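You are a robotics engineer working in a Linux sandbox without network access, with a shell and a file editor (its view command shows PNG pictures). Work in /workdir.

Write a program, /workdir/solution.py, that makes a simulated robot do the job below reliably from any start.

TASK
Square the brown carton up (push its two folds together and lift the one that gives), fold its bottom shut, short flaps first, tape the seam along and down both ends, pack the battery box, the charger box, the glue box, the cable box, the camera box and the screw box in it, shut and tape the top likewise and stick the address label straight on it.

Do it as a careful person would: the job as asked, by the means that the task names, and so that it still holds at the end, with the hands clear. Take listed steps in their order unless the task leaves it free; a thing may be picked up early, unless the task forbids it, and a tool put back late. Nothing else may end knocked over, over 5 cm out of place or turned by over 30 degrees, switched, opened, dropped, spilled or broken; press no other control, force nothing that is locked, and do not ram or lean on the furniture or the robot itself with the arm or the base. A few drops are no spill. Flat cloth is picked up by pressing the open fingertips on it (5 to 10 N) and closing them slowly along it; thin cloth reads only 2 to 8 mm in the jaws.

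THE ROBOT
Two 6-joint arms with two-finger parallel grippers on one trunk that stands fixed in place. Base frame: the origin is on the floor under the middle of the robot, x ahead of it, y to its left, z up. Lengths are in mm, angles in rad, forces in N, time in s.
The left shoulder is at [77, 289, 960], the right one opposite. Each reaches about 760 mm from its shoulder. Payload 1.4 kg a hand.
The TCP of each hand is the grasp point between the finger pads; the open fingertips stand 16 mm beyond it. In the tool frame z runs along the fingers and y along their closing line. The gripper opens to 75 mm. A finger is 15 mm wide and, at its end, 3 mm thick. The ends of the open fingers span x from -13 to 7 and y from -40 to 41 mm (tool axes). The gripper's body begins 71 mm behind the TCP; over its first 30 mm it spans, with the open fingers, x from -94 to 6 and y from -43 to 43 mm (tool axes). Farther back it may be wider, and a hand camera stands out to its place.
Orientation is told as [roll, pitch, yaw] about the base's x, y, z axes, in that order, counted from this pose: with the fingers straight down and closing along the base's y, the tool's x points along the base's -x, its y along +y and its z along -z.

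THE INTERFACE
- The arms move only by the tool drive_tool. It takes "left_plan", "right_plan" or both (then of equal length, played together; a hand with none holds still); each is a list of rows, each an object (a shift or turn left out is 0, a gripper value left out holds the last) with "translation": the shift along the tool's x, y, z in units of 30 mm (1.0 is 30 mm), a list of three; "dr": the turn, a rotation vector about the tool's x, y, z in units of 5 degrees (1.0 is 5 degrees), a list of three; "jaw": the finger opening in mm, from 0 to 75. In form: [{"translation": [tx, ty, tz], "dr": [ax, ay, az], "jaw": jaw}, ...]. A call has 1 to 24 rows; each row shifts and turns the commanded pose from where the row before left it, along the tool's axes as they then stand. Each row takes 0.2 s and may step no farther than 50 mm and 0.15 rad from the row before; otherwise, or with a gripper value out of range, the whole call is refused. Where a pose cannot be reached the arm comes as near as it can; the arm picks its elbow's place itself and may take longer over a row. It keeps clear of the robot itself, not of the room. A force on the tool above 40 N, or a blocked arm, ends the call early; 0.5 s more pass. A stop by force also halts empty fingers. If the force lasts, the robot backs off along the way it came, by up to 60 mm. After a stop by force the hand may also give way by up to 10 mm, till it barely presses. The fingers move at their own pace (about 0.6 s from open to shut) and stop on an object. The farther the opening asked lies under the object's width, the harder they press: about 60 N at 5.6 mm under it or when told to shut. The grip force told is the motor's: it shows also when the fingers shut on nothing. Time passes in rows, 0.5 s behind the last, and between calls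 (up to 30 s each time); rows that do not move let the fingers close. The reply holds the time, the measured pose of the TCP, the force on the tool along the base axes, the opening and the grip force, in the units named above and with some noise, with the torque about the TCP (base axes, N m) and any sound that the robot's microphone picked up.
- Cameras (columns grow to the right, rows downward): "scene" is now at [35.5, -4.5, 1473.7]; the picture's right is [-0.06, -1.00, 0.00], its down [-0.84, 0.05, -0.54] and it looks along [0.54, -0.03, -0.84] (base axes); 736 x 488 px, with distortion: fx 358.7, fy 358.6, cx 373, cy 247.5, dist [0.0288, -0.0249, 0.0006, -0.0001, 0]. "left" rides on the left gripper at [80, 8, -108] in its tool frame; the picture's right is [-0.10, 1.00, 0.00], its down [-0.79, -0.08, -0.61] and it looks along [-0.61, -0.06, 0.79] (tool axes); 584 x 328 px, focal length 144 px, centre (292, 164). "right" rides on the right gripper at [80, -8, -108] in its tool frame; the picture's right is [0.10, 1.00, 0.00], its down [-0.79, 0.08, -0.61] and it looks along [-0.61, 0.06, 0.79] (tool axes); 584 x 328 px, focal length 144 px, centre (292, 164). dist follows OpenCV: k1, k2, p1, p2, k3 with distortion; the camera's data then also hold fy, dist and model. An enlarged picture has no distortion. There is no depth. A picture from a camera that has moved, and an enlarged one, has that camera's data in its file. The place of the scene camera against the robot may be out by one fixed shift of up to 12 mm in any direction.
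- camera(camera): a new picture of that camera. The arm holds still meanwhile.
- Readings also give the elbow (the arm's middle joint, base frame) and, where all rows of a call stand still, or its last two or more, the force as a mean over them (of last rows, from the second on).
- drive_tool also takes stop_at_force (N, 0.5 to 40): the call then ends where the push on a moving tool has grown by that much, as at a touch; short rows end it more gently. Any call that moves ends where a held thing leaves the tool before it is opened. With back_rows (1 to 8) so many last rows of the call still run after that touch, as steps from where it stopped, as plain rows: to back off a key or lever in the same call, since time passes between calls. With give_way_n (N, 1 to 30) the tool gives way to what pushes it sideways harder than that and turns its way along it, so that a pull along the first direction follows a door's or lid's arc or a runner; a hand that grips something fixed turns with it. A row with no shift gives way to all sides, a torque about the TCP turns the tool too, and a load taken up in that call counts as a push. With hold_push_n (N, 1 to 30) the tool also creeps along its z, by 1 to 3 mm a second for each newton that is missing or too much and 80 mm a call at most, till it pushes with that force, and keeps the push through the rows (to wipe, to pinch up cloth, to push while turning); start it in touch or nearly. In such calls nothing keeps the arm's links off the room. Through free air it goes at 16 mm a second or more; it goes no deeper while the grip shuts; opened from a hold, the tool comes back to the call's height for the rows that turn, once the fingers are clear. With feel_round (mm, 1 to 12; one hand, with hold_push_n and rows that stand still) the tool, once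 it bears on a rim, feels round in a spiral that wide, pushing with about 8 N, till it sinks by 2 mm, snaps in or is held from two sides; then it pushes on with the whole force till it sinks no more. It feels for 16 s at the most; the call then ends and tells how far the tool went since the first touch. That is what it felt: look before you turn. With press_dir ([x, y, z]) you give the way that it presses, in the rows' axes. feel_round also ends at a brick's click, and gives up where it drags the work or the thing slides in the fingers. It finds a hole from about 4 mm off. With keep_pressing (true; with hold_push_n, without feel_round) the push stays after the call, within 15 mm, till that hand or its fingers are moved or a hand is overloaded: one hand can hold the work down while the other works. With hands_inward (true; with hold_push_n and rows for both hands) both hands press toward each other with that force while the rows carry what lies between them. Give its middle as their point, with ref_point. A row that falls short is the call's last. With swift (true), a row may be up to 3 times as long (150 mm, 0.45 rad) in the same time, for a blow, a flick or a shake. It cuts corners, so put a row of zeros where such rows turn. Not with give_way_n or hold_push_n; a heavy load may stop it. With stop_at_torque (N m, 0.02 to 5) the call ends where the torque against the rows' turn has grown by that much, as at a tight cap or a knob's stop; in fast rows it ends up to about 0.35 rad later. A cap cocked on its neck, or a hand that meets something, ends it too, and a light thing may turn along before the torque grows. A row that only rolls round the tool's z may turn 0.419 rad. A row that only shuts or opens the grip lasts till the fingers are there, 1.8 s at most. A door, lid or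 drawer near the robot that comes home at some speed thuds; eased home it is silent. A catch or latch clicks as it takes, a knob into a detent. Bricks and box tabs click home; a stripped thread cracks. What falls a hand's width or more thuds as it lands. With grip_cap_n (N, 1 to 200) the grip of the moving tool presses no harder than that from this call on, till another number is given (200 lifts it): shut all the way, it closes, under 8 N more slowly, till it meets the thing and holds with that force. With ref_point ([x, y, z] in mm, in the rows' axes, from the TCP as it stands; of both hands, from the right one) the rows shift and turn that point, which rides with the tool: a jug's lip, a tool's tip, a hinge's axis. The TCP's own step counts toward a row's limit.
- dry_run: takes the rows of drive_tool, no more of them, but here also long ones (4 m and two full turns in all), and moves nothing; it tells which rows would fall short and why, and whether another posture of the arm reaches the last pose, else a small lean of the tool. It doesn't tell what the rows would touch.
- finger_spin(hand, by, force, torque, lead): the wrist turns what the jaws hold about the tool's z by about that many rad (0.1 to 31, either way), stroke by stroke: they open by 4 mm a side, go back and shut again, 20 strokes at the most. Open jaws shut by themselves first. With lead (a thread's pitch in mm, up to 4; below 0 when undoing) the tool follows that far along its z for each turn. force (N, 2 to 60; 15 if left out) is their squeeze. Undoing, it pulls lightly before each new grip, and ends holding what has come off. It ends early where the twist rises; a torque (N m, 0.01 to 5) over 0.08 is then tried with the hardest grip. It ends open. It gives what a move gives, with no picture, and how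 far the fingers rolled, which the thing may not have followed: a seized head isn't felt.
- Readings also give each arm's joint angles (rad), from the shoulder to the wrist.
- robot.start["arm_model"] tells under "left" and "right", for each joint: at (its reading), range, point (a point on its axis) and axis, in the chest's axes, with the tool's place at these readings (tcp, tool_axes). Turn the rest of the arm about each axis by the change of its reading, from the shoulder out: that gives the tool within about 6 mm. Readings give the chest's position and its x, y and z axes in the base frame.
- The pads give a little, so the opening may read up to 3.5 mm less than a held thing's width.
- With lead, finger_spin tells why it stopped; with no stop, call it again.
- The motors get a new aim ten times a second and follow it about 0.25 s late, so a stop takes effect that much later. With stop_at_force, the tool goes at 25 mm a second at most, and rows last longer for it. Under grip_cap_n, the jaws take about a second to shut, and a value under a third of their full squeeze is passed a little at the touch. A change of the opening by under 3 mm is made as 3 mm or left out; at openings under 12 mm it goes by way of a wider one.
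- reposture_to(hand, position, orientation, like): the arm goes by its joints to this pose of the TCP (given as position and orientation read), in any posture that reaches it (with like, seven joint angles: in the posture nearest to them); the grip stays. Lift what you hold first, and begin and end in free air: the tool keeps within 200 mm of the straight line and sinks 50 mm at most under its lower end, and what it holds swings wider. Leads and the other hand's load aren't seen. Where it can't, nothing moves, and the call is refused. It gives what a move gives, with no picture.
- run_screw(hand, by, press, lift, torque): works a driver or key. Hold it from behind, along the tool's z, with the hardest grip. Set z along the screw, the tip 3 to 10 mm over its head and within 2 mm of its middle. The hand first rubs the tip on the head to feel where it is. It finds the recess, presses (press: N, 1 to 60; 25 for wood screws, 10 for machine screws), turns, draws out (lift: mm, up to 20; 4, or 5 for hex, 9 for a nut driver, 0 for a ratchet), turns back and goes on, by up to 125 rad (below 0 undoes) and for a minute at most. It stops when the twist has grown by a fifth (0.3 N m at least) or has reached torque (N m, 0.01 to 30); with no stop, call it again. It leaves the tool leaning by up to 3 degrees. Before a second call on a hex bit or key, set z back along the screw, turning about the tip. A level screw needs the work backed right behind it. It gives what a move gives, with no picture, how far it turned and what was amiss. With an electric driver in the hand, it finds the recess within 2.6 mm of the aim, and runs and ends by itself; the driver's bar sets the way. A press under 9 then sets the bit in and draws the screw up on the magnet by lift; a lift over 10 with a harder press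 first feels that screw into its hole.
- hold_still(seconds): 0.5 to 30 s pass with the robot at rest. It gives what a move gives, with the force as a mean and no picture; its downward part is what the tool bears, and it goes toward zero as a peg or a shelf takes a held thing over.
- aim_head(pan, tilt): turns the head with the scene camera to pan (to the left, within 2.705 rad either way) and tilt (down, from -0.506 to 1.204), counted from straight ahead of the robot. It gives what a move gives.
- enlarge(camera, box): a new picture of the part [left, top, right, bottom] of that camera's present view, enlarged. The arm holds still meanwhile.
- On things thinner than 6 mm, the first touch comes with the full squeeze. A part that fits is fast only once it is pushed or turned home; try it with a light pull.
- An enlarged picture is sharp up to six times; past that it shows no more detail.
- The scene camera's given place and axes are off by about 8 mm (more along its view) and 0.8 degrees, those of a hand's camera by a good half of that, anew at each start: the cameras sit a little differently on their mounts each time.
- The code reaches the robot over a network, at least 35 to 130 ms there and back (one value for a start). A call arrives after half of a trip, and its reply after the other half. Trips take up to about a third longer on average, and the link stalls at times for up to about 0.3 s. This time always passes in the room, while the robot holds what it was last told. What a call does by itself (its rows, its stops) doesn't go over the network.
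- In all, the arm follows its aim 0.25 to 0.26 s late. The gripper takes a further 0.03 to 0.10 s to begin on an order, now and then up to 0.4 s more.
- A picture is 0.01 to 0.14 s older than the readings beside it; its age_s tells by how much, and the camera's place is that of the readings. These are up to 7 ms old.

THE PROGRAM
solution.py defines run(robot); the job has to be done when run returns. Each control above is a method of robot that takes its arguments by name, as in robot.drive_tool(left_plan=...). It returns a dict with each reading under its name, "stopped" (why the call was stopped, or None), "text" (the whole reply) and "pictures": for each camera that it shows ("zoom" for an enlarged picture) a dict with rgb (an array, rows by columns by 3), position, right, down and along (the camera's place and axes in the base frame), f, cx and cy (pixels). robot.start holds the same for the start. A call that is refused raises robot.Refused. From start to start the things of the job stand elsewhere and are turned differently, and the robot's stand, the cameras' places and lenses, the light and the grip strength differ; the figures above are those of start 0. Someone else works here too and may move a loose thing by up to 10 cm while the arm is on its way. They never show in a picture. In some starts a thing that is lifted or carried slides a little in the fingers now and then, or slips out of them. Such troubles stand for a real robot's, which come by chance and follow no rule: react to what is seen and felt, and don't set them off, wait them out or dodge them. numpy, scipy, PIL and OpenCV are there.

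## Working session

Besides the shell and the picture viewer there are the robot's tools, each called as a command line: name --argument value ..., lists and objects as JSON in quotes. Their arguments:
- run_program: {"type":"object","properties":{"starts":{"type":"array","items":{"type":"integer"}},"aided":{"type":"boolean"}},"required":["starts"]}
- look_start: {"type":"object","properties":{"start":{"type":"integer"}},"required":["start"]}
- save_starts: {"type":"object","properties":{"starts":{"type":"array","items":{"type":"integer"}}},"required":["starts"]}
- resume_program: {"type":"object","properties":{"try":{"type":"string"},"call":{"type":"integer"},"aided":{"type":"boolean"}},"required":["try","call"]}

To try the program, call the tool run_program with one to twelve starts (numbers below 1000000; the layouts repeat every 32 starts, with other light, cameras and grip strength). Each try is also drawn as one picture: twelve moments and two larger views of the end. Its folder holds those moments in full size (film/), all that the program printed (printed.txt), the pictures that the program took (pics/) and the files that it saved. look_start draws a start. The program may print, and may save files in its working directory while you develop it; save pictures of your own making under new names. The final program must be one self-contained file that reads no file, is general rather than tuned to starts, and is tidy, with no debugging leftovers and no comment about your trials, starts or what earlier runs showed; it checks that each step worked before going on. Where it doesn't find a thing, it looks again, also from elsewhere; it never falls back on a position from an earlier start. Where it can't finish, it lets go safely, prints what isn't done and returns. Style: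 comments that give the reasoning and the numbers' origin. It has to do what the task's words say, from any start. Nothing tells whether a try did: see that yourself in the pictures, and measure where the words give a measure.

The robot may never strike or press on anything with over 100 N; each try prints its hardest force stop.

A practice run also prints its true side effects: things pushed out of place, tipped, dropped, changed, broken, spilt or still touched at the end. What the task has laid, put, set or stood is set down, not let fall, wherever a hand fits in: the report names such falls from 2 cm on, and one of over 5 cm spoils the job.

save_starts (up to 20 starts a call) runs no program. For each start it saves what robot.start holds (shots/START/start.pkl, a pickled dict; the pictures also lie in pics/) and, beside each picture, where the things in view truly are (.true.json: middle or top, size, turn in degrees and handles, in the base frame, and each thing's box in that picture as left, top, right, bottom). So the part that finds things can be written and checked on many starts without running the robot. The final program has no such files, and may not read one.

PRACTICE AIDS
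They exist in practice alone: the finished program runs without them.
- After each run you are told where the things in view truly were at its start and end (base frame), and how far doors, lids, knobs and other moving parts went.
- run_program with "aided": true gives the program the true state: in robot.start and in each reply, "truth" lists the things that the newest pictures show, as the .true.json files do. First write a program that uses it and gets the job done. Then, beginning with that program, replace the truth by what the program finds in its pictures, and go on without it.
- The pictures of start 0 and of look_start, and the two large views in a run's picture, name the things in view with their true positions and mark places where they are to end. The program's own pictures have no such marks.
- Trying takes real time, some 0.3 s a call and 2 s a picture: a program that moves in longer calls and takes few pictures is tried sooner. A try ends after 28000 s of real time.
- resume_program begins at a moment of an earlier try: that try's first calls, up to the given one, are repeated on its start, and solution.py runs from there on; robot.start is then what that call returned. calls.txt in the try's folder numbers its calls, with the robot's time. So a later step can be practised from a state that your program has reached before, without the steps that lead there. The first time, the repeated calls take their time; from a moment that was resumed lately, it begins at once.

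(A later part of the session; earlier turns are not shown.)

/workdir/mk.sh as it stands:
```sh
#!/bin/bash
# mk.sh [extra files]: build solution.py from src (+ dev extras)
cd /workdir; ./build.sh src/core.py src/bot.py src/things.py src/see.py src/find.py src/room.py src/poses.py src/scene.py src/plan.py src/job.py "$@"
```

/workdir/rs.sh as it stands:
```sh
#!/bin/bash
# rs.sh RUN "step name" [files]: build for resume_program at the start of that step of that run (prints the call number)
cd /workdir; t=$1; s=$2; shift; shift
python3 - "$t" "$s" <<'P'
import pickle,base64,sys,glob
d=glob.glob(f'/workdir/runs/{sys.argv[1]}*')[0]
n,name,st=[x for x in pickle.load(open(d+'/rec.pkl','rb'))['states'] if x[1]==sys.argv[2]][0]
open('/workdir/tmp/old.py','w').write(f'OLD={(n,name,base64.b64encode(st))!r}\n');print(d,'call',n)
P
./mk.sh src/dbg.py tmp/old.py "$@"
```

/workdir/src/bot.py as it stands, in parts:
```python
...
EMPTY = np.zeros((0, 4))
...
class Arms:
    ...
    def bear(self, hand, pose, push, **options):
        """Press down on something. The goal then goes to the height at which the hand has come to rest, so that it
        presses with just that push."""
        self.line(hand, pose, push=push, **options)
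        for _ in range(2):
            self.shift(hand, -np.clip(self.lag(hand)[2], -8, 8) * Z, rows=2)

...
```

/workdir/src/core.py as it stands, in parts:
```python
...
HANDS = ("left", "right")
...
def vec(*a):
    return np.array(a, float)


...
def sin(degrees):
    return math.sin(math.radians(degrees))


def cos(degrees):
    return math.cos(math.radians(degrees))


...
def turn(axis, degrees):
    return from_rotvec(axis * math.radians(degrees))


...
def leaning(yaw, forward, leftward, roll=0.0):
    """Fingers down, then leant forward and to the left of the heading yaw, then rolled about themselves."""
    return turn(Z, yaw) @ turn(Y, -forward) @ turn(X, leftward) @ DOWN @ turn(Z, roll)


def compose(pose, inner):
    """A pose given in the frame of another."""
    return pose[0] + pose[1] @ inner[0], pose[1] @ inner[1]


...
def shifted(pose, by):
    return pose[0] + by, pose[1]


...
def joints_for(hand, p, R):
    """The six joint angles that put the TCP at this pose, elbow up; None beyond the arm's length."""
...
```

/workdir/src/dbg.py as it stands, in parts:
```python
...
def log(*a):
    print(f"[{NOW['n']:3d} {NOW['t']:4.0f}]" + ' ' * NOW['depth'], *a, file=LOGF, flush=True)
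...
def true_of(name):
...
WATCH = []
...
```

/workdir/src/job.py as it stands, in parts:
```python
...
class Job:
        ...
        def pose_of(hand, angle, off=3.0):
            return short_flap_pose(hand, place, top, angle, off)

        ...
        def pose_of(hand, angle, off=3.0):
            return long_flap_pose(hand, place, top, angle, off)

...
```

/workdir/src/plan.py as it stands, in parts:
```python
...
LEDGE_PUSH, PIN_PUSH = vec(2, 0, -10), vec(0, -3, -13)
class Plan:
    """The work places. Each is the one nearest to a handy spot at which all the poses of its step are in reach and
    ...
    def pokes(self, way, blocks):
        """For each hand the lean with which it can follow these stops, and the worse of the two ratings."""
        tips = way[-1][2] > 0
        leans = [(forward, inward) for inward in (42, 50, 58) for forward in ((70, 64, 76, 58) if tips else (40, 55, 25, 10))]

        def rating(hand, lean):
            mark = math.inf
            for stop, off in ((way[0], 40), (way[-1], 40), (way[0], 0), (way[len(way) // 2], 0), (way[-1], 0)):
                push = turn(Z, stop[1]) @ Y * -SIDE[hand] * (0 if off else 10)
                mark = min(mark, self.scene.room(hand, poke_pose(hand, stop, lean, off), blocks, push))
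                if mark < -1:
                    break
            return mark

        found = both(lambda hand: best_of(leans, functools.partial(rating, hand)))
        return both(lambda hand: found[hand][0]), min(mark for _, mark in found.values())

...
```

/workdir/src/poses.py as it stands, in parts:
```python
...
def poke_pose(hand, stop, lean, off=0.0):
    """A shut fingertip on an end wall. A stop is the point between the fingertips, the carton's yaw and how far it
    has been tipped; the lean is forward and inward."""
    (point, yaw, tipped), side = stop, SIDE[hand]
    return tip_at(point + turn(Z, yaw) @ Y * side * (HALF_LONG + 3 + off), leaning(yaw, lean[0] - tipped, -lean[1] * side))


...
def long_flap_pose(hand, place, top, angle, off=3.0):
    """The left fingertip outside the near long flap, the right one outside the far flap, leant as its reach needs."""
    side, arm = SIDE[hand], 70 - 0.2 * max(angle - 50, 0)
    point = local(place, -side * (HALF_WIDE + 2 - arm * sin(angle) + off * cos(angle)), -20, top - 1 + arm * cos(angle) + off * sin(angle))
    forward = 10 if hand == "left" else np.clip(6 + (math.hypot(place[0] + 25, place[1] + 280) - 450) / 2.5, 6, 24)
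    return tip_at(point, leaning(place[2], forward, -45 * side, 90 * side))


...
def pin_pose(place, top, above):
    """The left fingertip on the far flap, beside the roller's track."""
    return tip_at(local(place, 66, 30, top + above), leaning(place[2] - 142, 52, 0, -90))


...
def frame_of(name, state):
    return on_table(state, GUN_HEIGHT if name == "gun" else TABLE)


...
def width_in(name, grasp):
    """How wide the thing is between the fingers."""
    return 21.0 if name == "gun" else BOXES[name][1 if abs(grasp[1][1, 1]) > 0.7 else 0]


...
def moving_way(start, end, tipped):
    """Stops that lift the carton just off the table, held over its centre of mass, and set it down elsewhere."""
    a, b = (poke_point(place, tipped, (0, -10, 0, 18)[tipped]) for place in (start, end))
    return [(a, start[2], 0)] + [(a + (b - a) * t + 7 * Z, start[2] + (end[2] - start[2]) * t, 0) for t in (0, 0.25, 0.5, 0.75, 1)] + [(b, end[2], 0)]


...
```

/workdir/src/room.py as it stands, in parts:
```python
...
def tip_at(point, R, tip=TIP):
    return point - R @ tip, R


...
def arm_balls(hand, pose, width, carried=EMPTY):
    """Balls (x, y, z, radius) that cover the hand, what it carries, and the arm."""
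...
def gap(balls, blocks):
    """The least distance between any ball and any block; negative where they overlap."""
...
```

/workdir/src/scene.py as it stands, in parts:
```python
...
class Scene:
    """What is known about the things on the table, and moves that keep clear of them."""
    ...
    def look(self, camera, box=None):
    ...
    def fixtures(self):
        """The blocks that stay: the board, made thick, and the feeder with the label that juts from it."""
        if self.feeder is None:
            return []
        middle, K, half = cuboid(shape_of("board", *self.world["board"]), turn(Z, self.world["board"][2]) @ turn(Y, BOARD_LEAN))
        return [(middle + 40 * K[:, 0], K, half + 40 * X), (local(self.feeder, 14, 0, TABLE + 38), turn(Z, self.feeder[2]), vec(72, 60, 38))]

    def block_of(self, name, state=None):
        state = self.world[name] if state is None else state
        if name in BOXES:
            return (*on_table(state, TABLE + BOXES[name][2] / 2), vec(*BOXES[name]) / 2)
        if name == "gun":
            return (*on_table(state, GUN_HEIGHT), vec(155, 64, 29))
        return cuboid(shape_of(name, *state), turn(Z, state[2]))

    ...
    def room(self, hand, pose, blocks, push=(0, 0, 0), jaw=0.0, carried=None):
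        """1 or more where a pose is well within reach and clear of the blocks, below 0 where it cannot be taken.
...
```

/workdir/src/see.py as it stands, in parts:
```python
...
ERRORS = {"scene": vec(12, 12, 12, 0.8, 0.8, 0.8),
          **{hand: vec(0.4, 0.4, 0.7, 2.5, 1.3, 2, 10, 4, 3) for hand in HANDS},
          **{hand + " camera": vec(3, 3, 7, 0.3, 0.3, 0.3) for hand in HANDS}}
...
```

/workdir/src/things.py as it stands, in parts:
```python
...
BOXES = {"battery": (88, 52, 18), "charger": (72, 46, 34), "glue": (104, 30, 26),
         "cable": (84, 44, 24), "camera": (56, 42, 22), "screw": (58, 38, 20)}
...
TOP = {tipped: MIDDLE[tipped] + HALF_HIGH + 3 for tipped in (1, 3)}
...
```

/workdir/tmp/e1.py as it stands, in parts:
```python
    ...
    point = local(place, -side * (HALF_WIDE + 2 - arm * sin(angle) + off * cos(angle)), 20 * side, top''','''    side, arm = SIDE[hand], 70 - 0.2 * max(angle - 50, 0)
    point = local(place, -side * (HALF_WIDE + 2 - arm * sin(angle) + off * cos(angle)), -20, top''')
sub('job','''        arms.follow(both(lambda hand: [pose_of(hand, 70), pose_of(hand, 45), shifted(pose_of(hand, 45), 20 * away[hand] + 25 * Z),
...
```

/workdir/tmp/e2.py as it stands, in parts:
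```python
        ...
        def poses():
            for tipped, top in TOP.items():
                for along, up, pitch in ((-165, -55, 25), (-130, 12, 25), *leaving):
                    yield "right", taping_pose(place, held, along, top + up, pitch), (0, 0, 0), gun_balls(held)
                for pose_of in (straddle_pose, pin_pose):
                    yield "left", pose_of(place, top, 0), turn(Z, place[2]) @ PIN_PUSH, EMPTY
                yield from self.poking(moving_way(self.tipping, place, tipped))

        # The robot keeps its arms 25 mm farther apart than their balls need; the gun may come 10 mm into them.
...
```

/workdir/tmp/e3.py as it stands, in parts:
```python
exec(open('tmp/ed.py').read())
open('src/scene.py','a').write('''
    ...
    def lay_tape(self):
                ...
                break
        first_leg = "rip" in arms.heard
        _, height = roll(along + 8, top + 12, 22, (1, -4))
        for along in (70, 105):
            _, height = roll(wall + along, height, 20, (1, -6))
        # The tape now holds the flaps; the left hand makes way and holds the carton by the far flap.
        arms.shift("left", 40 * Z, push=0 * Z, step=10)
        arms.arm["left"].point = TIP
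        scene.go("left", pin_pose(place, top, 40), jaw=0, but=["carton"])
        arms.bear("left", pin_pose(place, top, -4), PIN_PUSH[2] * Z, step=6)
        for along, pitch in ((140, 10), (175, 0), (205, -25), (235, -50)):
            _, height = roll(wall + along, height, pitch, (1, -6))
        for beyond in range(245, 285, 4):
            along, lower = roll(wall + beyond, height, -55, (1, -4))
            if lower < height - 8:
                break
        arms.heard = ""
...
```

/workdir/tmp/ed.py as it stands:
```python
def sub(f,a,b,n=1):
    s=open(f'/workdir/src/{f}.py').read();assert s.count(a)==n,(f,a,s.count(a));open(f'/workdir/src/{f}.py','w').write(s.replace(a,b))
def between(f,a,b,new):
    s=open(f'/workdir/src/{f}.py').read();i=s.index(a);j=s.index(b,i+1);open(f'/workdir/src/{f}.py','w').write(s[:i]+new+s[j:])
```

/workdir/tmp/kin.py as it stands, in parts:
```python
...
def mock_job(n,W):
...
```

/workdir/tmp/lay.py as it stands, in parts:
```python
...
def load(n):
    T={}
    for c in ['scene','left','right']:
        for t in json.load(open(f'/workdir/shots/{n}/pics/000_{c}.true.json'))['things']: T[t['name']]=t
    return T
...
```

```bash
cd /workdir && cat > tmp/q9.py <<'E'
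exec(open('tmp/q6.py').read().split('def marks')[0])
np.set_printoptions(precision=2,suppress=True,linewidth=200)
for place in (vec(410,-105,41),vec(430,-105,44),vec(440,-95,47)):
  for tipped in (1,3):
    stop=moving_way(place,place,tipped)[0]
    for inward in (34,42,50):
      print(place,tipped,inward,*(f"f{f}: "+','.join(f"{S.room('right',poke_pose('right',stop,(f,inward),off),[],turn(Z,place[2])@Y*(0 if off else 10)):.1f}" for off in (0,40)) for f in (25,40,55,65,75,85)), joints_for('right',*poke_pose('right',stop,(55,inward),40)))
place=vec(400,-50,0)
for top in TOP.values():
  for a in (70,90):
    L,R=(arm_balls(h,long_flap_pose(h,place,top,a),0) for h in HANDS)
    D=np.linalg.norm(R[:,None,:3]-L[:,:3],axis=2)-R[:,3:]-L[:,3];i,j=np.unravel_index(D.argmin(),D.shape);print(a,D.min(),i,j,R[i],L[j], D[14:].min(),D[:,14:].min())
E
python3 tmp/q9.py; sed -n '/> crease_long/,/=====/p' runs/065*/log.txt | cut -c1-220
```

```text
[ 410. -105.   41.] 1 34 f25: -0.6,-9.0 f40: 2.7,2.1 f55: 3.7,4.3 f65: 2.4,3.2 f75: 1.0,1.8 f85: -0.6,0.4 [-0.16  0.8   1.27  1.05  0.5  -1.18]
[ 410. -105.   41.] 1 42 f25: -3.2,-8.3 f40: -0.5,-2.8 f55: 1.6,0.2 f65: 2.5,0.6 f75: 1.5,-0.6 f85: -2.2,-1.7 [-0.16  1.04  0.88  1.52  0.46 -1.45]
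[ 410. -105.   41.] 1 50 f25: -7.6,-7.9 f40: -3.9,-6.4 f55: -1.9,-5.0 f65: -2.1,-4.1 f75: -3.4,-3.3 f85: -2.4,-2.9 [-0.16  1.11  1.34 -1.85 -0.46  1.41]
[ 410. -105.   41.] 3 34 f25: 1.9,0.6 f40: 4.3,4.3 f55: 3.7,4.3 f65: 2.4,3.2 f75: 1.0,1.8 f85: -0.6,0.4 [-0.16  0.91  1.38  0.83  0.5  -1.18]
[ 410. -105.   41.] 3 42 f25: -1.0,-8.3 f40: 1.8,0.5 f55: 3.5,2.4 f65: 2.5,2.6 f75: 1.5,1.2 f85: -2.2,-2.9 [-0.16  1.13  1.    1.3   0.46 -1.45]
[ 410. -105.   41.] 3 50 f25: -7.6,-7.9 f40: -1.0,-6.4 f55: -1.1,-5.0 f65: -0.3,-4.1 f75: -2.3,-3.3 f85: -2.4,-2.9 [-0.16  1.32  1.25 -1.97 -0.46  1.41]
[ 430. -105.   44.] 1 34 f25: -9.0,-9.1 f40: 0.8,-3.6 f55: 3.8,2.8 f65: 2.5,3.2 f75: 1.1,1.8 f85: -0.5,0.4 [-0.13  0.97  0.95  1.26  0.5  -1.24]
[ 430. -105.   44.] 1 42 f25: -8.3,-8.5 f40: -3.2,-6.8 f55: -0.7,-5.0 f65: 0.0,-4.8 f75: -0.6,-3.9 f85: -2.6,-1.9 [-0.14  1.21  1.13 -1.99 -0.47  1.63]
[ 430. -105.   44.] 1 50 f25: -7.8,-8.0 f40: -6.3,-6.6 f55: -4.9,-5.1 f65: -3.9,-4.2 f75: -3.1,-3.5 f85: -2.7,-3.1 [-0.14  1.22  1.1  -1.67 -0.48  1.36]
[ 430. -105.   44.] 3 34 f25: -0.4,-9.1 f40: 3.2,0.9 f55: 3.8,4.3 f65: 2.5,3.2 f75: 1.1,1.8 f85: -0.5,0.4 [-0.13  1.07  1.08  1.03  0.5  -1.24]
[ 430. -105.   44.] 3 42 f25: -8.3,-8.5 f40: -0.7,-6.8 f55: 1.5,-3.2 f65: 2.1,-0.7 f75: 1.2,-2.8 f85: -3.9,-1.9 [-0.14  1.47  0.32  1.69  0.47 -1.51]
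[ 430. -105.   44.] 3 50 f25: -7.8,-10.0 f40: -6.3,-6.6 f55: -4.9,-5.1 f65: -4.3,-4.2 f75: -3.1,-3.5 f85: -2.7,-3.1 [-0.14  1.43  0.98 -1.77 -0.48  1.36]
[440. -95.  47.] 1 34 f25: -9.0,-10.0 f40: -0.8,-7.3 f55: 2.6,-0.2 f65: 2.5,2.4 f75: 1.2,1.8 f85: -0.4,0.4 [-0.1   1.15  0.62  1.44  0.5  -1.27]
[440. -95.  47.] 1 42 f25: -8.3,-10.0 f40: -6.7,-6.9 f55: -1.5,-5.1 f65: -0.5,-3.9 f75: -1.5,-2.8 f85: -1.6,-2.0 [-0.1   1.3   0.93 -1.86 -0.47  1.6 ]
[440. -95.  47.] 1 50 f25: -7.8,-10.0 f40: -6.4,-6.7 f55: -5.0,-5.2 f65: -4.0,-4.3 f75: -3.2,-3.6 f85: -2.8,-3.2 [-0.1   1.32  0.88 -1.54 -0.49  1.34]
[440. -95.  47.] 3 34 f25: -9.0,-10.0 f40: 1.8,-7.3 f55: 3.8,1.8 f65: 2.5,3.2 f75: 1.2,1.8 f85: -0.4,0.4 [-0.1   1.2   0.82  1.19  0.5  -1.27]
[440. -95.  47.] 3 42 f25: -8.3,-10.0 f40: -6.7,-6.9 f55: -0.3,-5.1 f65: 0.3,-4.4 f75: -0.8,-3.6 f85: -2.4,-2.0 [-0.1   1.52  0.79 -1.94 -0.47  1.6 ]
[440. -95.  47.] 3 50 f25: -7.8,-10.0 f40: -6.4,-10.0 f55: -5.0,-5.2 f65: -4.0,-4.3 f75: -3.2,-3.6 f85: -2.8,-3.2 [-0.1   1.54  0.74 -1.61 -0.49  1.34]
70 10.451895480769927 18 17 [ 384.88  -82.73 1071.85   12.  ] [ 376.24  -49.4  1073.17   12.  ] 10.451895480769927 10.451895480769927
90 10.00324044474845 18 17 [ 383.87  -82.73 1049.46   12.  ] [ 377.25  -49.4  1050.78   12.  ] 10.00324044474845 10.00324044474845
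70 10.45189548076992 18 17 [384.88 -82.73 988.35  12.  ] [376.24 -49.4  989.67  12.  ] 10.45189548076992 10.45189548076992
90 10.00324044474845 18 17 [383.87 -82.73 965.96  12.  ] [377.25 -49.4  967.28  12.  ] 10.00324044474845 10.00324044474845
[  2  406] > crease_long_flaps
[  3  406]  FIT carton 0.95 [3] [383.  -97.   -0.9  90.   87.8   1.7  85.8  -0.5  -0.4  -2.3   1.    0.    1. ] | true inside [384.0, -100.0, 921.0] -91.0 rw=90 rb=91 
[  4  412]  m24 l:[ 276  -16 1056] lag[ -2 -59 -23] P[0 0 0] w0 
[  5  413]  m3 l:[ 272  -76 1030] lag[2 0 3] P[0 0 0] w0 
[  6  418]  m24 r:[ 443 -126 1086] lag[ 49   7 -53] P[0 0 0] w0 
[  7  419]  m2 r:[ 493 -115 1038] lag[-2 -4 -6] P[0 0 0] w0 
[  8  420]  m3 l:[272 -77 998] lag[2 2 0] P[0 0 0] w0 r:[ 491 -115  998] lag[ 1 -4  0] P[0 0 0] w0 
[  9  421]  m1 l:[274 -77 997] lag[0 1 1] P[0 0 0] w0 r:[ 491 -117  997] lag[ 1 -2  0] P[0 0 0] w0 
[ 10  422]  m3 l:[293 -77 998] lag[-4  1  1] P[2 0 0] w0 r:[ 470 -118  998] lag[ 6 -1  1] P[-2  0  0] w0 
[ 12  424]  m4 l:[311 -72 995] lag[-3 -3  3] P[ 5  0 -1] w0 r:[ 452 -120  996] lag[6 2 2] P[-5  0 -1] w0  | inside [379.0, -105.0, 921.0] -99.0 rw=92 rb=91 fb=13 lb=96 lw=92 bb=13 
[ 13  425]  m4 l:[320 -74 993] lag[ 6 -2 -1] P[ 4  0 -2] w0 r:[ 447 -120  994] lag[-7  2 -2] P[-3  0 -2] w0  | inside [379.0, -105.0, 921.0] -99.0 rw=92 rb=91 fb=20 lb=96 lw=92 bb=16 
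[ 14  427]  m4 l:[341 -77 979] lag[1 1 3] P[ 4  0 -4] w0 r:[ 432 -118  987] lag[-8  0 -5] P[-4  0 -4] w0  | inside [379.0, -105.0, 921.0] -99.0 rw=92 rb=91 fb=43 lb=96 lw=92 bb=30 
[ 15  428]  m2 l:[341 -77 980] lag[1 1 2] P[ 4  0 -4] w0 r:[ 421 -118  981] lag[2 1 1] P[-5  0 -5] w0  | inside [379.0, -106.0, 921.0] -100.0 rw=92 rb=91 fb=44 lb=96 lw=92 bb=39 
[ 16  429]  m4 l:[351 -78 964] lag[0 2 2] P[ 3  0 -4] w0 r:[ 405 -117  962] lag[10 -1  4] P[-3  0 -6] w0  | inside [378.0, -106.0, 921.0] -100.0 rw=92 rb=91 fb=60 lb=96 lw=92 bb=61 
[ 17  430]  m3 l:[356 -80 947] lag[-3  3  1] P[ 1  0 -5] w0 r:[ 411 -117  949] lag[ 1  0 -1] P[-1  0 -5] w0  | inside [377.0, -106.0, 921.0] -100.0 rw=92 rb=91 fb=76 lb=96 lw=92 bb=69 
[ 18  431]  m2 l:[352 -81 933] lag[-1  4 -1] P[ 0  0 -4] w0 r:[ 425 -116  941] lag[-10  -2  -9] P[ 0  0 -5] w0  | inside [375.0, -105.0, 921.0] -100.0 rw=92 rb=91 fb=90 lb=96 lw=92 bb=71 
[ 19  432]  m2 l:[353 -82 933] lag[-2  5 -1] P[ 0  0 -5] w0 r:[ 425 -116  938] lag[-9 -1 -6] P[ 0  0 -7] w0  | inside [375.0, -105.0, 921.0] -100.0 rw=92 rb=91 fb=90 lb=96 lw=92 bb=74 
[ 20  433]  m2 l:[350 -83 930] lag[0 7 2] P[ 0  0 -9] w0 r:[ 423 -118  930] lag[-7  0  2] P[ 0  0 -9] w0  | inside [373.0, -105.0, 921.0] -100.0 rw=92 rb=91 fb=90 lb=96 lw=92 bb=85 
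[ 22  445]  m19 l:[ 343   73 1003] lag[3 1 2] P[0 0 0] w0 r:[ 420 -268 1004] lag[0 0 1] P[0 0 0] w0  | inside [358.0, -91.0, 921.0] -104.0 rw=88 rb=91 fb=53 lb=96 lw=88 bb=50 
[ 23  450]  m23 l:[153 544 982] lag[-2 -1  2] P[0 0 0] w0 
[ 24  456]  m23 r:[ 151 -543  986] lag[ 1  1 -2] P[0 0 0] w0 
[ 25  456]  FIT carton 0.60 [25] [357.  -86.7 -12.5  90.2  87.8  47.8  85.8  53.    2.   -2.3   0.2   0.6   1. ] | true inside [358.0, -91.0, 921.0] -104.0 rw=88 rb=91 rt=-0 
[ 25  456] ===== tape the bottom
```

```bash
cd /workdir && cat > tmp/e4.py <<'E'
exec(open('tmp/ed.py').read())
sub('poses','off * cos(angle)), -20, top','off * cos(angle)), 5 * side - 5, top')
sub('poses','forward, -45 * side, 90 * side','forward, -48 * side, 90 * side')
sub('plan','for inward in (42, 50, 58) for forward in ((70, 64, 76, 58) if tips else (40, 55, 25, 10))','for inward in (42, 36, 50, 58) for forward in ((70, 64, 76, 58) if tips else (40, 55, 65, 25, 10))')
E
python3 tmp/e4.py; sed -i 's/for nm in (.put.,.slide_flat.,.carry.):/for nm in ("put","slide_flat","carry","draw_in"):/; s/a if nm==.slide_flat. else ()/a if nm=="slide_flat" else (a[0],job.world[a[0]]) if nm=="draw_in" else ()/' tmp/kin.py; OMP_NUM_THREADS=1 python3 -W ignore tmp/kin.py -v 28; python3 -c "
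import pickle,numpy as np
np.set_printoptions(precision=0,suppress=True)
W=pickle.load(open('tmp/worlds.pkl','rb'))[28]
for k in 'battery charger glue cable camera screw label carton gun board'.split(): print(k,W[k][:3])"
```

```text
look round
make room
     draw_in charger [ 634.    0. -127.]
     draw_in charger [ 624.3   43.9 -127. ]
28: near 255 tip [400. -50.   0.] tape [ 440. -105.   44.] pack [400. -50.   0.] sq [ 455. -100.   -8.] {'draw_in': 2} calls 28 pics 1 T 84 cpu 2 []
  FAILED make room: the charger lies out of reach in go>make_room>park>g>draw_in
  left charger -3 make_room>park>draw_in (make room)
battery [ 359.  137. -175.]
charger [ 634.    0. -127.]
glue [ 317.  244. -180.]
cable [511. 201. 155.]
camera [464. 308. 115.]
screw [ 334.  314. -146.]
label [615. 150.   0.]
carton [ 440. -105.    0.]
gun [ 460. -540.    5.]
board [ 740. -180.    0.]
```

View /workdir/tmp/t.png

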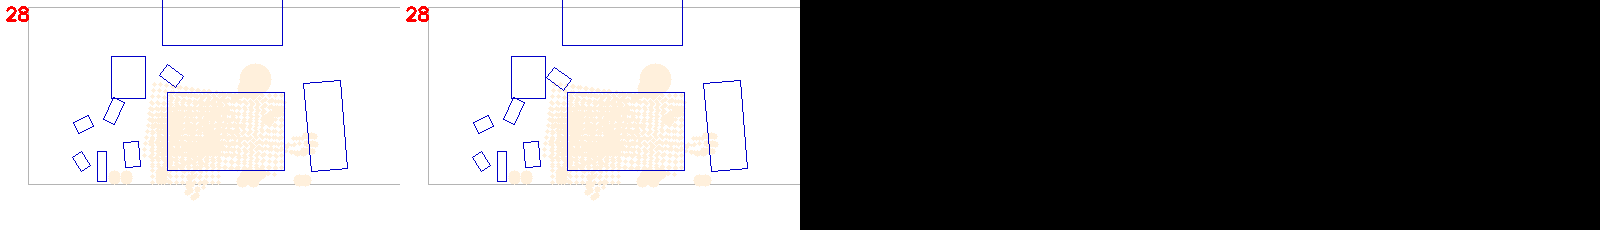

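```bash
cd /workdir && cat > tmp/q10.py <<'E'
exec(open('tmp/kin.py').read().split("if __name__")[0])
np.set_printoptions(precision=0,suppress=True,linewidth=200)
Ws=pickle.load(open('/workdir/tmp/worlds.pkl','rb'))
for n,W in Ws.items():
    rob,job=mock_job(n,W);sc=job.scene
    job.world.update(copy.deepcopy({k:v for k,v in W.items() if k not in ERRORS}));sc.on_table={'carton','gun','label',*BOXES};sc.feeder=job.world['label'][:3]
    for name in BOXES:
        res={}
        for hand in HANDS:
            blocks=sc.fixtures()+[sc.block_of('carton')];L,w,h=BOXES[name];best=(-99,)
            for yaw in ((0,180) if L>60 else (0,180,90,270)):
              for side in (0,9,-9,18,-18):
                for f in range(-50,56,5):
                    g=tip_at(vec(0,0,max(h-15,5+10*abs(sin(f)))),leaning(yaw,f,side));pose=compose(frame_of(name,W[name]),g)
                    m=min(sc.room(hand,pose,blocks,jaw=width_in(name,g)+14),sc.room(hand,shifted(pose,55*Z),blocks,jaw=60),1)-abs(side)*.01-abs(f)*.001
                    if m>best[0]: best=(round(m,2),yaw,f,side)
                if best[0]>.9: break
            res[hand]=best
            if best[0]>.9: break
        if res['left'][0]<.9: print(n,name,W[name],res,flush=True)
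E
OMP_NUM_THREADS=1 python3 -W ignore tmp/q10.py
```

```text
0 cable [ 577.   56. -111.] {'left': (0.79, 180, 30, -18), 'right': (0.79, 180, 30, -18)}
4 battery [376. -68.   2.] {'left': (0.78, 0, 40, -18), 'right': (0.78, 0, 40, -18)}
4 cable [536. -28.  69.] {'left': (0.82, 0, 0, -18), 'right': (0.96, 0, 40, 0)}
10 cable [513. -99.  -9.] {'left': (np.float64(0.46), 0, 30, -18), 'right': (np.float64(0.46), 0, 30, -18)}
15 cable [ 618.  113. -106.] {'left': (0.82, 0, 5, 18), 'right': (0.77, 180, 50, -18)}
19 camera [667.  96.  61.] {'left': (0.78, 270, 40, 18), 'right': (-1.79, 0, 55, -18)}
20 camera [543. -86. -55.] {'left': (0.8, 270, -25, 18), 'right': (0.97, 90, 30, 0)}
27 screw [587. -37.  19.] {'left': (0.87, 0, 40, -9), 'right': (0.97, 0, 30, 0)}
28 charger [ 634.    0. -127.] {'left': (-10.0, 0, 0, 0), 'right': (0.95, 180, 45, 0)}
30 cable [560. -31.  93.] {'left': (-0.19, 0, -30, 0), 'right': (np.float64(-0.08), 180, -25, 0)}
31 charger [ 671.  226. -136.] {'left': (np.float64(-0.34), 180, 55, -18), 'right': (-10.0, 0, 0, 0)}
31 cable [423.   5.   3.] {'left': (0.82, 0, 0, -18), 'right': (0.81, 0, 15, -18)}
```

```bash
cd /workdir
OMP_NUM_THREADS=1 python3 -W ignore tmp/kin.py 26 19 14 2; ./rs.sh 064_start26 "pack the battery box"
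```

```text
26: near 195 tip [340. -50.   0.] tape [ 430. -125.   41.] pack [340. -50.   0.] sq [ 455. -160.   -8.] {'put': 3, 'slide_flat': 1, 'carry': 3} calls 208 pics 33 T 481 cpu 13 []
  FAILED tape the bottom: the left hand cannot reach [460. -46. 980.] in go>tape>lay_tape>go
19: near 234 tip [400. -50.   0.] tape [ 440. -105.   44.] pack [400. -50.   0.] sq [470. -60.   0.] {'put': 6, 'slide_flat': 1, 'carry': 7} calls 544 pics 92 T 1168 cpu 21 []
14: near 183 tip [340.  -5.   0.] tape [400. -95.  47.] pack [340.  -5.   0.] sq [ 455. -220.   -8.] {'put': 9, 'slide_flat': 1, 'carry': 8} calls 587 pics 101 T 1247 cpu 31 []
2: near 339 tip [415. -35.   0.] tape [ 440. -105.   44.] pack [415. -35.   0.] sq [ 515. -100.    0.] {'put': 8, 'slide_flat': 1, 'carry': 7} calls 570 pics 96 T 1221 cpu 24 []
/workdir/runs/064_start26 call 401
```

```bash
cd /workdir && cat > tmp/e5.py <<'E'
exec(open('tmp/ed.py').read())
sub('plan','''                    yield "left", pose_of(place, top, 0), turn(Z, place[2]) @ PIN_PUSH, EMPTY
''','''                    yield "left", pose_of(place, top, 0), turn(Z, place[2]) @ PIN_PUSH, EMPTY
                yield "left", pin_pose(place, top, 30), (0, 0, 0), EMPTY
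''')
sub('job','pin_pose(place, top, 40)','pin_pose(place, top, 30)')
E
python3 tmp/e5.py; cat > tmp/q11.py <<'E'
exec(open('tmp/kin.py').read().split("if __name__")[0])
np.set_printoptions(precision=1,suppress=True,linewidth=200)
Ws=pickle.load(open('/workdir/tmp/worlds.pkl','rb'))
def one(n):
    W=Ws[n];rob,job=mock_job(n,W);sc=job.scene
    job.world.update(copy.deepcopy({k:v for k,v in W.items() if k not in ERRORS}));sc.on_table={'carton','gun','label',*BOXES};sc.feeder=job.world['label'][:3]
    p=Plan(sc);s=f'{n} near {p.near:.0f} board {W["board"]}'
    for k in ('tipping','taping','packing','squaring'):
        pl=getattr(p,k);cov,m,poses=getattr(p,k+'_needs')(pl);ms=[sc.room(h,po,p.fixtures,pu,carried=c) for h,po,pu,c in poses]
        s+=f' | {k[:4]} {pl} {m:.1f} {gap(cov,p.fixtures)/12:.1f} {min(ms):.1f}#{np.argmin(ms)}'
    return s
import multiprocessing as mp
for s in mp.Pool(2).imap(one,[int(a) for a in sys.argv[1:]] or list(Ws)): print(s,flush=True)
E
OMP_NUM_THREADS=1 python3 -W ignore tmp/q11.py
```

```text
0 near 294 board [ 779. -162.    0.] | tipp [400. -50.   0.] 3.7 5.4 1.1#15 | tapi [ 440. -105.   44.] 1.4 7.2 1.0#20 | pack [400. -50.   0.] 4.4 9.9 2.6#11 | squa [ 470. -140.    0.] 1.7 1.0 1.7#0
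1 near 336 board [ 821. -207.    0.] | tipp [415. -35.   0.] 1.9 9.8 1.0#15 | tapi [ 440. -105.   44.] 1.4 12.7 1.0#20 | pack [415. -35.   0.] 2.6 14.4 2.6#11 | squa [ 515. -100.    0.] 1.9 2.4 2.5#5
2 near 339 board [ 824. -150.    0.] | tipp [415. -35.   0.] 1.7 12.8 1.0#15 | tapi [ 440. -105.   44.] 1.4 17.1 1.0#20 | pack [415. -35.   0.] 2.4 17.0 2.6#11 | squa [ 515. -100.    0.] 1.7 7.4 2.5#5
3 near 216 board [ 701. -309.    0.] | tipp [400. -50.   0.] 8.9 1.8 1.1#15 | tapi [ 440. -105.   44.] 1.4 3.0 1.0#20 | pack [400. -50.   0.] 9.6 6.4 2.6#11 | squa [ 455. -240.   -8.] 5.9 4.9 1.5#5
4 near 282 board [ 775.5 -364.    -0.4] | tipp [400. -50.   0.] 4.5 4.1 1.1#15 | tapi [ 440. -105.   44.] 1.4 4.2 1.0#20 | pack [400. -50.   0.] 5.2 8.8 2.6#11 | squa [ 455. -100.    8.] 1.5 0.9 0.7#0
5 near 237 board [ 722. -360.    0.] | tipp [385. -50.   0.] 6.5 2.0 1.2#12 | tapi [ 440. -105.   44.] 1.4 2.0 1.0#20 | pack [385. -50.   0.] 7.2 6.7 3.8#11 | squa [ 440. -260.   -8.] 3.5 2.0 0.6#5
6 near 240 board [ 725. -225.    0.] | tipp [400. -50.   0.] 7.3 5.5 1.1#15 | tapi [ 440. -105.   44.] 1.4 8.4 1.0#20 | pack [400. -50.   0.] 8.0 7.9 2.6#11 | squa [455. -60.  -8.] 4.3 2.0 1.1#0
7 near 339 board [ 808.5 -220.     9.3] | tipp [415. -35.   0.] 1.7 12.3 1.0#15 | tapi [ 440. -105.   44.] 1.4 16.1 1.0#20 | pack [415. -35.   0.] 2.4 16.8 2.6#11 | squa [515. -80.   0.] 1.7 4.7 3.8#5
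8 near 291 board [ 776. -255.    0.] | tipp [400. -50.   0.] 3.9 5.3 1.1#15 | tapi [ 440. -105.   44.] 1.4 7.8 1.0#20 | pack [400. -50.   0.] 4.6 9.7 2.6#11 | squa [ 496.4 -172.    -9. ] 3.7 7.8 4.3#5
9 near 210 board [ 695. -204.    0.] | tipp [400. -50.   0.] 9.3 1.2 1.1#15 | tapi [ 440. -105.   44.] 1.4 3.8 1.0#20 | pack [400. -50.   0.] 10.0 2.1 2.6#11 | squa [ 455. -120.   -8.] 6.3 2.1 1.0#0
10 near 249 board [ 734. -348.    0.] | tipp [385. -50.   0.] 5.7 2.0 1.2#12 | tapi [ 440. -105.   44.] 1.4 2.0 1.0#20 | pack [385. -50.   0.] 6.4 6.7 3.8#11 | squa [ 440. -260.   -8.] 2.7 2.0 0.6#5
11 near 246 board [ 731. -192.    0.] | tipp [400. -50.   0.] 6.9 4.1 1.1#15 | tapi [ 440. -105.   44.] 1.4 7.0 1.0#20 | pack [400. -50.   0.] 7.6 7.7 2.6#11 | squa [ 470. -160.    0.] 4.9 6.0 1.7#0
12 near 189 board [ 674. -273.    0.] | tipp [385. -50.   0.] 9.7 1.7 1.2#12 | tapi [ 440. -105.   44.] 1.4 1.7 1.0#20 | pack [385. -50.   0.] 10.4 6.3 3.8#11 | squa [ 455. -160.   -8.] 7.7 1.3 1.0#0
13 near 240 board [ 725. -357.    0.] | tipp [385. -50.   0.] 6.3 2.0 1.2#12 | tapi [ 440. -105.   44.] 1.4 2.0 1.0#20 | pack [385. -50.   0.] 7.0 6.7 3.8#11 | squa [ 440. -260.   -8.] 3.3 2.0 0.6#5
14 near 183 board [ 673.5 -314.5   -0.4] | tipp [340.  -5.   0.] 7.1 0.6 1.1#17 | tapi [400. -95.  47.] 2.7 0.3 0.0#20 | pack [340.  -5.   0.] 7.8 5.3 4.3#2 | squa [ 455. -220.   -8.] 8.1 1.8 1.9#0
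15 near 336 board [ 821. -195.    0.] | tipp [415. -35.   0.] 1.9 9.6 1.0#15 | tapi [ 440. -105.   44.] 1.4 13.1 1.0#20 | pack [415. -35.   0.] 2.6 10.2 2.6#11 | squa [ 515. -200.   -8.] 1.9 12.1 1.3#5
16 near 336 board [ 821. -153.    0.] | tipp [415. -35.   0.] 1.9 15.0 1.0#15 | tapi [ 440. -105.   44.] 1.4 19.1 1.0#20 | pack [415. -35.   0.] 2.6 19.0 2.6#11 | squa [515. -80.   0.] 1.9 7.7 3.8#5
17 near 285 board [ 770. -216.    0.] | tipp [400. -50.   0.] 4.3 8.0 1.1#15 | tapi [ 440. -105.   44.] 1.4 10.7 1.0#20 | pack [400. -50.   0.] 5.0 12.1 2.6#11 | squa [ 521.5 -121.6  -15. ] 5.8 5.7 4.3#5
18 near 204 board [ 648.  -340.   -16.6] | tipp [355. -50.   0.] 6.7 1.7 1.2#17 | tapi [ 420. -115.   41.] 1.1 0.9 0.7#20 | pack [355. -50.   0.] 7.4 6.3 4.3#5 | squa [ 455. -240.   -8.] 6.7 1.5 1.5#5
19 near 234 board [ 721.5 -184.    -2.9] | tipp [400. -50.   0.] 7.7 7.1 1.1#15 | tapi [ 440. -105.   44.] 1.4 10.0 1.0#20 | pack [400. -50.   0.] 8.4 10.1 2.6#11 | squa [470. -60.   0.] 5.7 1.8 1.8#0
20 near 246 board [ 720.  -356.5    0.8] | tipp [400. -50.   0.] 6.9 1.7 1.1#15 | tapi [ 430. -115.   44.] 2.2 1.4 0.8#20 | pack [400. -50.   0.] 7.6 6.3 2.6#11 | squa [440. -80.   8.] 2.9 -0.0 -0.2#0
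21 near 195 board [ 680. -252.    0.] | tipp [355. -50.   0.] 7.3 1.4 1.2#17 | tapi [ 420. -115.   41.] 1.1 0.7 0.7#20 | pack [355. -50.   0.] 8.0 6.0 4.3#5 | squa [ 455. -220.   -8.] 7.3 2.1 1.9#0
22 near 249 board [ 734. -174.    0.] | tipp [400. -50.   0.] 6.7 5.5 1.1#15 | tapi [ 440. -105.   44.] 1.4 8.4 1.0#20 | pack [400. -50.   0.] 7.4 7.9 2.6#11 | squa [455. -60.  -8.] 3.7 2.0 1.1#0
23 near 258 board [ 743. -297.    0.] | tipp [400. -50.   0.] 6.1 3.4 1.1#15 | tapi [ 440. -105.   44.] 1.4 4.8 1.0#20 | pack [400. -50.   0.] 6.8 8.0 2.6#11 | squa [ 455. -240.   -8.] 3.1 6.6 1.5#5
24 near 249 board [ 734. -306.    0.] | tipp [385. -50.   0.] 5.7 1.1 1.2#12 | tapi [ 440. -105.   44.] 1.4 1.3 1.0#20 | pack [385. -50.   0.] 6.4 5.8 3.8#11 | squa [ 455. -220.   -8.] 3.7 1.2 1.9#0
25 near 282 board [ 777.  -209.5    0. ] | tipp [400. -50.   0.] 4.5 4.3 1.1#15 | tapi [ 440. -105.   44.] 1.4 6.7 1.0#20 | pack [400. -50.   0.] 5.2 8.8 2.6#11 | squa [ 485. -120.    0.] 3.5 1.5 2.9#0
26 near 195 board [ 685.5 -251.5   -0.4] | tipp [340. -50.   0.] 6.3 1.5 1.1#9 | tapi [ 430. -115.   44.] 2.2 0.8 0.7#30 | pack [340. -50.   0.] 7.0 6.1 4.3#1 | squa [ 455. -160.   -8.] 7.3 1.6 1.0#0
27 near 189 board [ 674. -228.    0.] | tipp [400. -50.   0.] 10.7 1.2 1.1#15 | tapi [ 440. -105.   44.] 1.4 3.8 1.0#20 | pack [400. -50.   0.] 11.4 2.1 2.6#11 | squa [ 470. -120.    0.] 8.7 1.7 1.7#0
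28 near 255 board [ 740. -180.    0.] | tipp [400. -50.   0.] 6.3 1.7 1.1#15 | tapi [ 440. -105.   44.] 1.4 4.6 1.0#20 | pack [400. -50.   0.] 7.0 5.7 2.6#11 | squa [ 455. -100.   -8.] 3.3 1.1 1.0#0
29 near 195 board [ 680. -219.    0.] | tipp [370. -50.   0.] 8.3 1.8 1.3#17 | tapi [430. -95.  44.] 1.2 1.6 0.9#20 | pack [370. -50.   0.] 9.0 6.4 4.3#3 | squa [ 455. -180.   -8.] 7.3 1.4 1.2#0
30 near 207 board [ 692. -219.    0.] | tipp [400. -50.   0.] 9.5 1.2 1.1#15 | tapi [ 440. -105.   44.] 1.4 3.8 1.0#20 | pack [400. -50.   0.] 10.2 2.1 2.6#11 | squa [ 455. -120.   -8.] 6.5 2.1 1.0#0
31 near 237 board [ 722. -258.    0.] | tipp [385. -50.   0.] 6.5 2.0 1.2#12 | tapi [ 440. -105.   44.] 1.4 2.1 1.0#20 | pack [385. -50.   0.] 7.2 6.7 3.8#11 | squa [ 455. -160.   -8.] 4.5 2.0 1.0#0
```

```bash
cd /workdir && cat > tmp/x_a.py <<'E'
_st2=Job.steps
def steps(self):
    s=_st2(self); self.plan.taping=vec(430,-115,44); return s
Job.steps=steps
_sg=Job.see_gun_in_hand
def see_gun_in_hand(self):
    r=_sg(self);self.scene.look('scene');WATCH[:]=[watch_roller];return r
Job.see_gun_in_hand=see_gun_in_hand
_put=Job.put
def put(self,*a):
    WATCH[:]=[];_put(self,*a)
Job.put=put
_tp=Scene.sees_tape
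def sees_tape(self,top):
    r=_tp(self,top);log('TAPE',r,np.round(self.dbg*100));return r
Scene.sees_tape=sees_tape
_fs=Job.fold
def fold(self,*a):
    _fs(self,*a);log('FOLDED',true_of('carton'))
Job.fold=fold
E
./rs.sh 064_start26 "pack the battery box" tmp/x_a.py
```

```text
/workdir/runs/064_start26 call 401
```

resume_program --try "064_start26" --call 401 --aided true

```text
start 26: the program ran to its end; ended at 758 s after 43 calls; force stops 0; side effects: none; picture: runs/067_start26/film.png
truly, at the start (base frame, mm): brown carton middle [390.0, -155.0, 742.0], turned -90.0 degrees; battery box middle [256.0, 39.0, 749.0], turned 30.0 degrees; brown carton inside top [345.0, -155.0, 828.0], turned -90.0 degrees; charger box middle [313.0, 295.0, 757.0], turned 63.0 degrees; glue box middle [221.0, 191.0, 753.0], turned -89.0 degrees; cable box middle [287.0, 148.0, 752.0], turned 101.0 degrees; camera box middle [505.0, 207.0, 751.0], turned 126.0 degrees; screw box middle [414.0, 137.0, 750.0], turned -177.0 degrees; address label middle [565.0, 100.0, 815.0], turned -90.0 degrees; brown carton left bottom flap middle [300.0, -120.0, 749.0], turned to 0.0 degrees (shut 90.0, open 0.0); brown carton front bottom flap middle [296.0, -155.0, 742.0], turned to 0.0 degrees (shut 90.0, open 0.0); brown carton left wall middle [390.0, -120.0, 749.0], turned to 2.0 degrees (shut 90.0, open 0.0); brown carton left top flap middle [480.0, -120.0, 749.0], turned to 0.0 degrees (shut 90.0, open 0.0); brown carton front top flap middle [484.0, -155.0, 742.0], turned to 0.0 degrees (shut 90.0, open 0.0); brown carton back bottom flap middle [296.0, -325.0, 752.0], turned to 0.0 degrees (shut 90.0, open 0.0); brown carton back wall middle [390.0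, -325.0, 752.0], turned to 178.0 degrees (shut 90.0, open 0.0)
truly, at the end (base frame, mm): brown carton middle [472.0, -98.0, 863.0], turned -93.0 degrees; battery box middle [237.0, 371.0, 749.0], turned 90.0 degrees; brown carton inside top [414.0, -96.0, 785.0], turned -93.0 degrees; charger box middle [313.0, 295.0, 757.0], turned 63.0 degrees; glue box middle [221.0, 191.0, 753.0], turned -89.0 degrees; cable box middle [399.0, 368.0, 752.0], turned 90.0 degrees; camera box middle [321.0, 399.0, 751.0], turned -180.0 degrees; screw box middle [414.0, 137.0, 750.0], turned -177.0 degrees; address label middle [565.0, 100.0, 815.0], turned -90.0 degrees; red tape gun middle [401.0, -623.0, 769.0], turned 4.0 degrees; brown carton right top flap middle [349.0, -218.0, 906.0], turned to -0.0 degrees (shut 90.0, open 0.0); brown carton right wall middle [388.0, -220.0, 825.0], turned to 87.7 degrees (shut 90.0, open 0.0)
truly, parts that move: brown carton left bottom flap turns from 90 (shut) to 0 (open) degrees: 0 at the start, 0 to 95.7 on the way, 91.8 at the end; brown carton front bottom flap turns from 90 (shut) to 0 (open) degrees: 0 at the start, 0 to 90.3 on the way, 52.2 at the end; brown carton left wall turns from 90 (shut) to 0 (open) degrees: 2 at the start, 2 to 92.1 on the way, 87.7 at the end; brown carton left top flap turns from 90 (shut) to 0 (open) degrees: 0 at the start, 0 to 0 on the way, 0 at the end; brown carton front top flap turns from 90 (shut) to 0 (open) degrees: 0 at the start, 0 to 1.4 on the way, 0.5 at the end; brown carton back bottom flap turns from 90 (shut) to 0 (open) degrees: 0 at the start, 0 to 90.5 on the way, 64 at the end; brown carton back wall turns from 90 (shut) to 0 (open) degrees: 178 at the start, 87.9 to 178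 on the way, 92.3 at the end; brown carton right wall turns from 90 (shut) to 0 (open) degrees: 89.8 at the start, 87.7 to 92.1 on the way, 87.7 at the end
pack the battery box: the carton is not in sight as it should be
pack the battery box: the carton is not in sight as it should be
pack the battery box: the carton is not in sight as it should be
Not done: pack the battery box; pack the charger box; pack the glue box; pack the cable box; pack the camera box; pack the screw box; fold the short top flaps; fold the long top flaps; tape the top; stick the label on
```

```bash
cd /workdir && sed -i '1,4d' tmp/x_a.py && head -5 tmp/x_a.py && ./mk.sh src/dbg.py tmp/x_a.py && python3 -c "import ast;ast.parse(open('solution.py').read())"; ls runs | tail -3
```

```text
_sg=Job.see_gun_in_hand
def see_gun_in_hand(self):
    r=_sg(self);self.scene.look('scene');WATCH[:]=[watch_roller];return r
Job.see_gun_in_hand=see_gun_in_hand
_put=Job.put
065_start26
066_start19
067_start26
```

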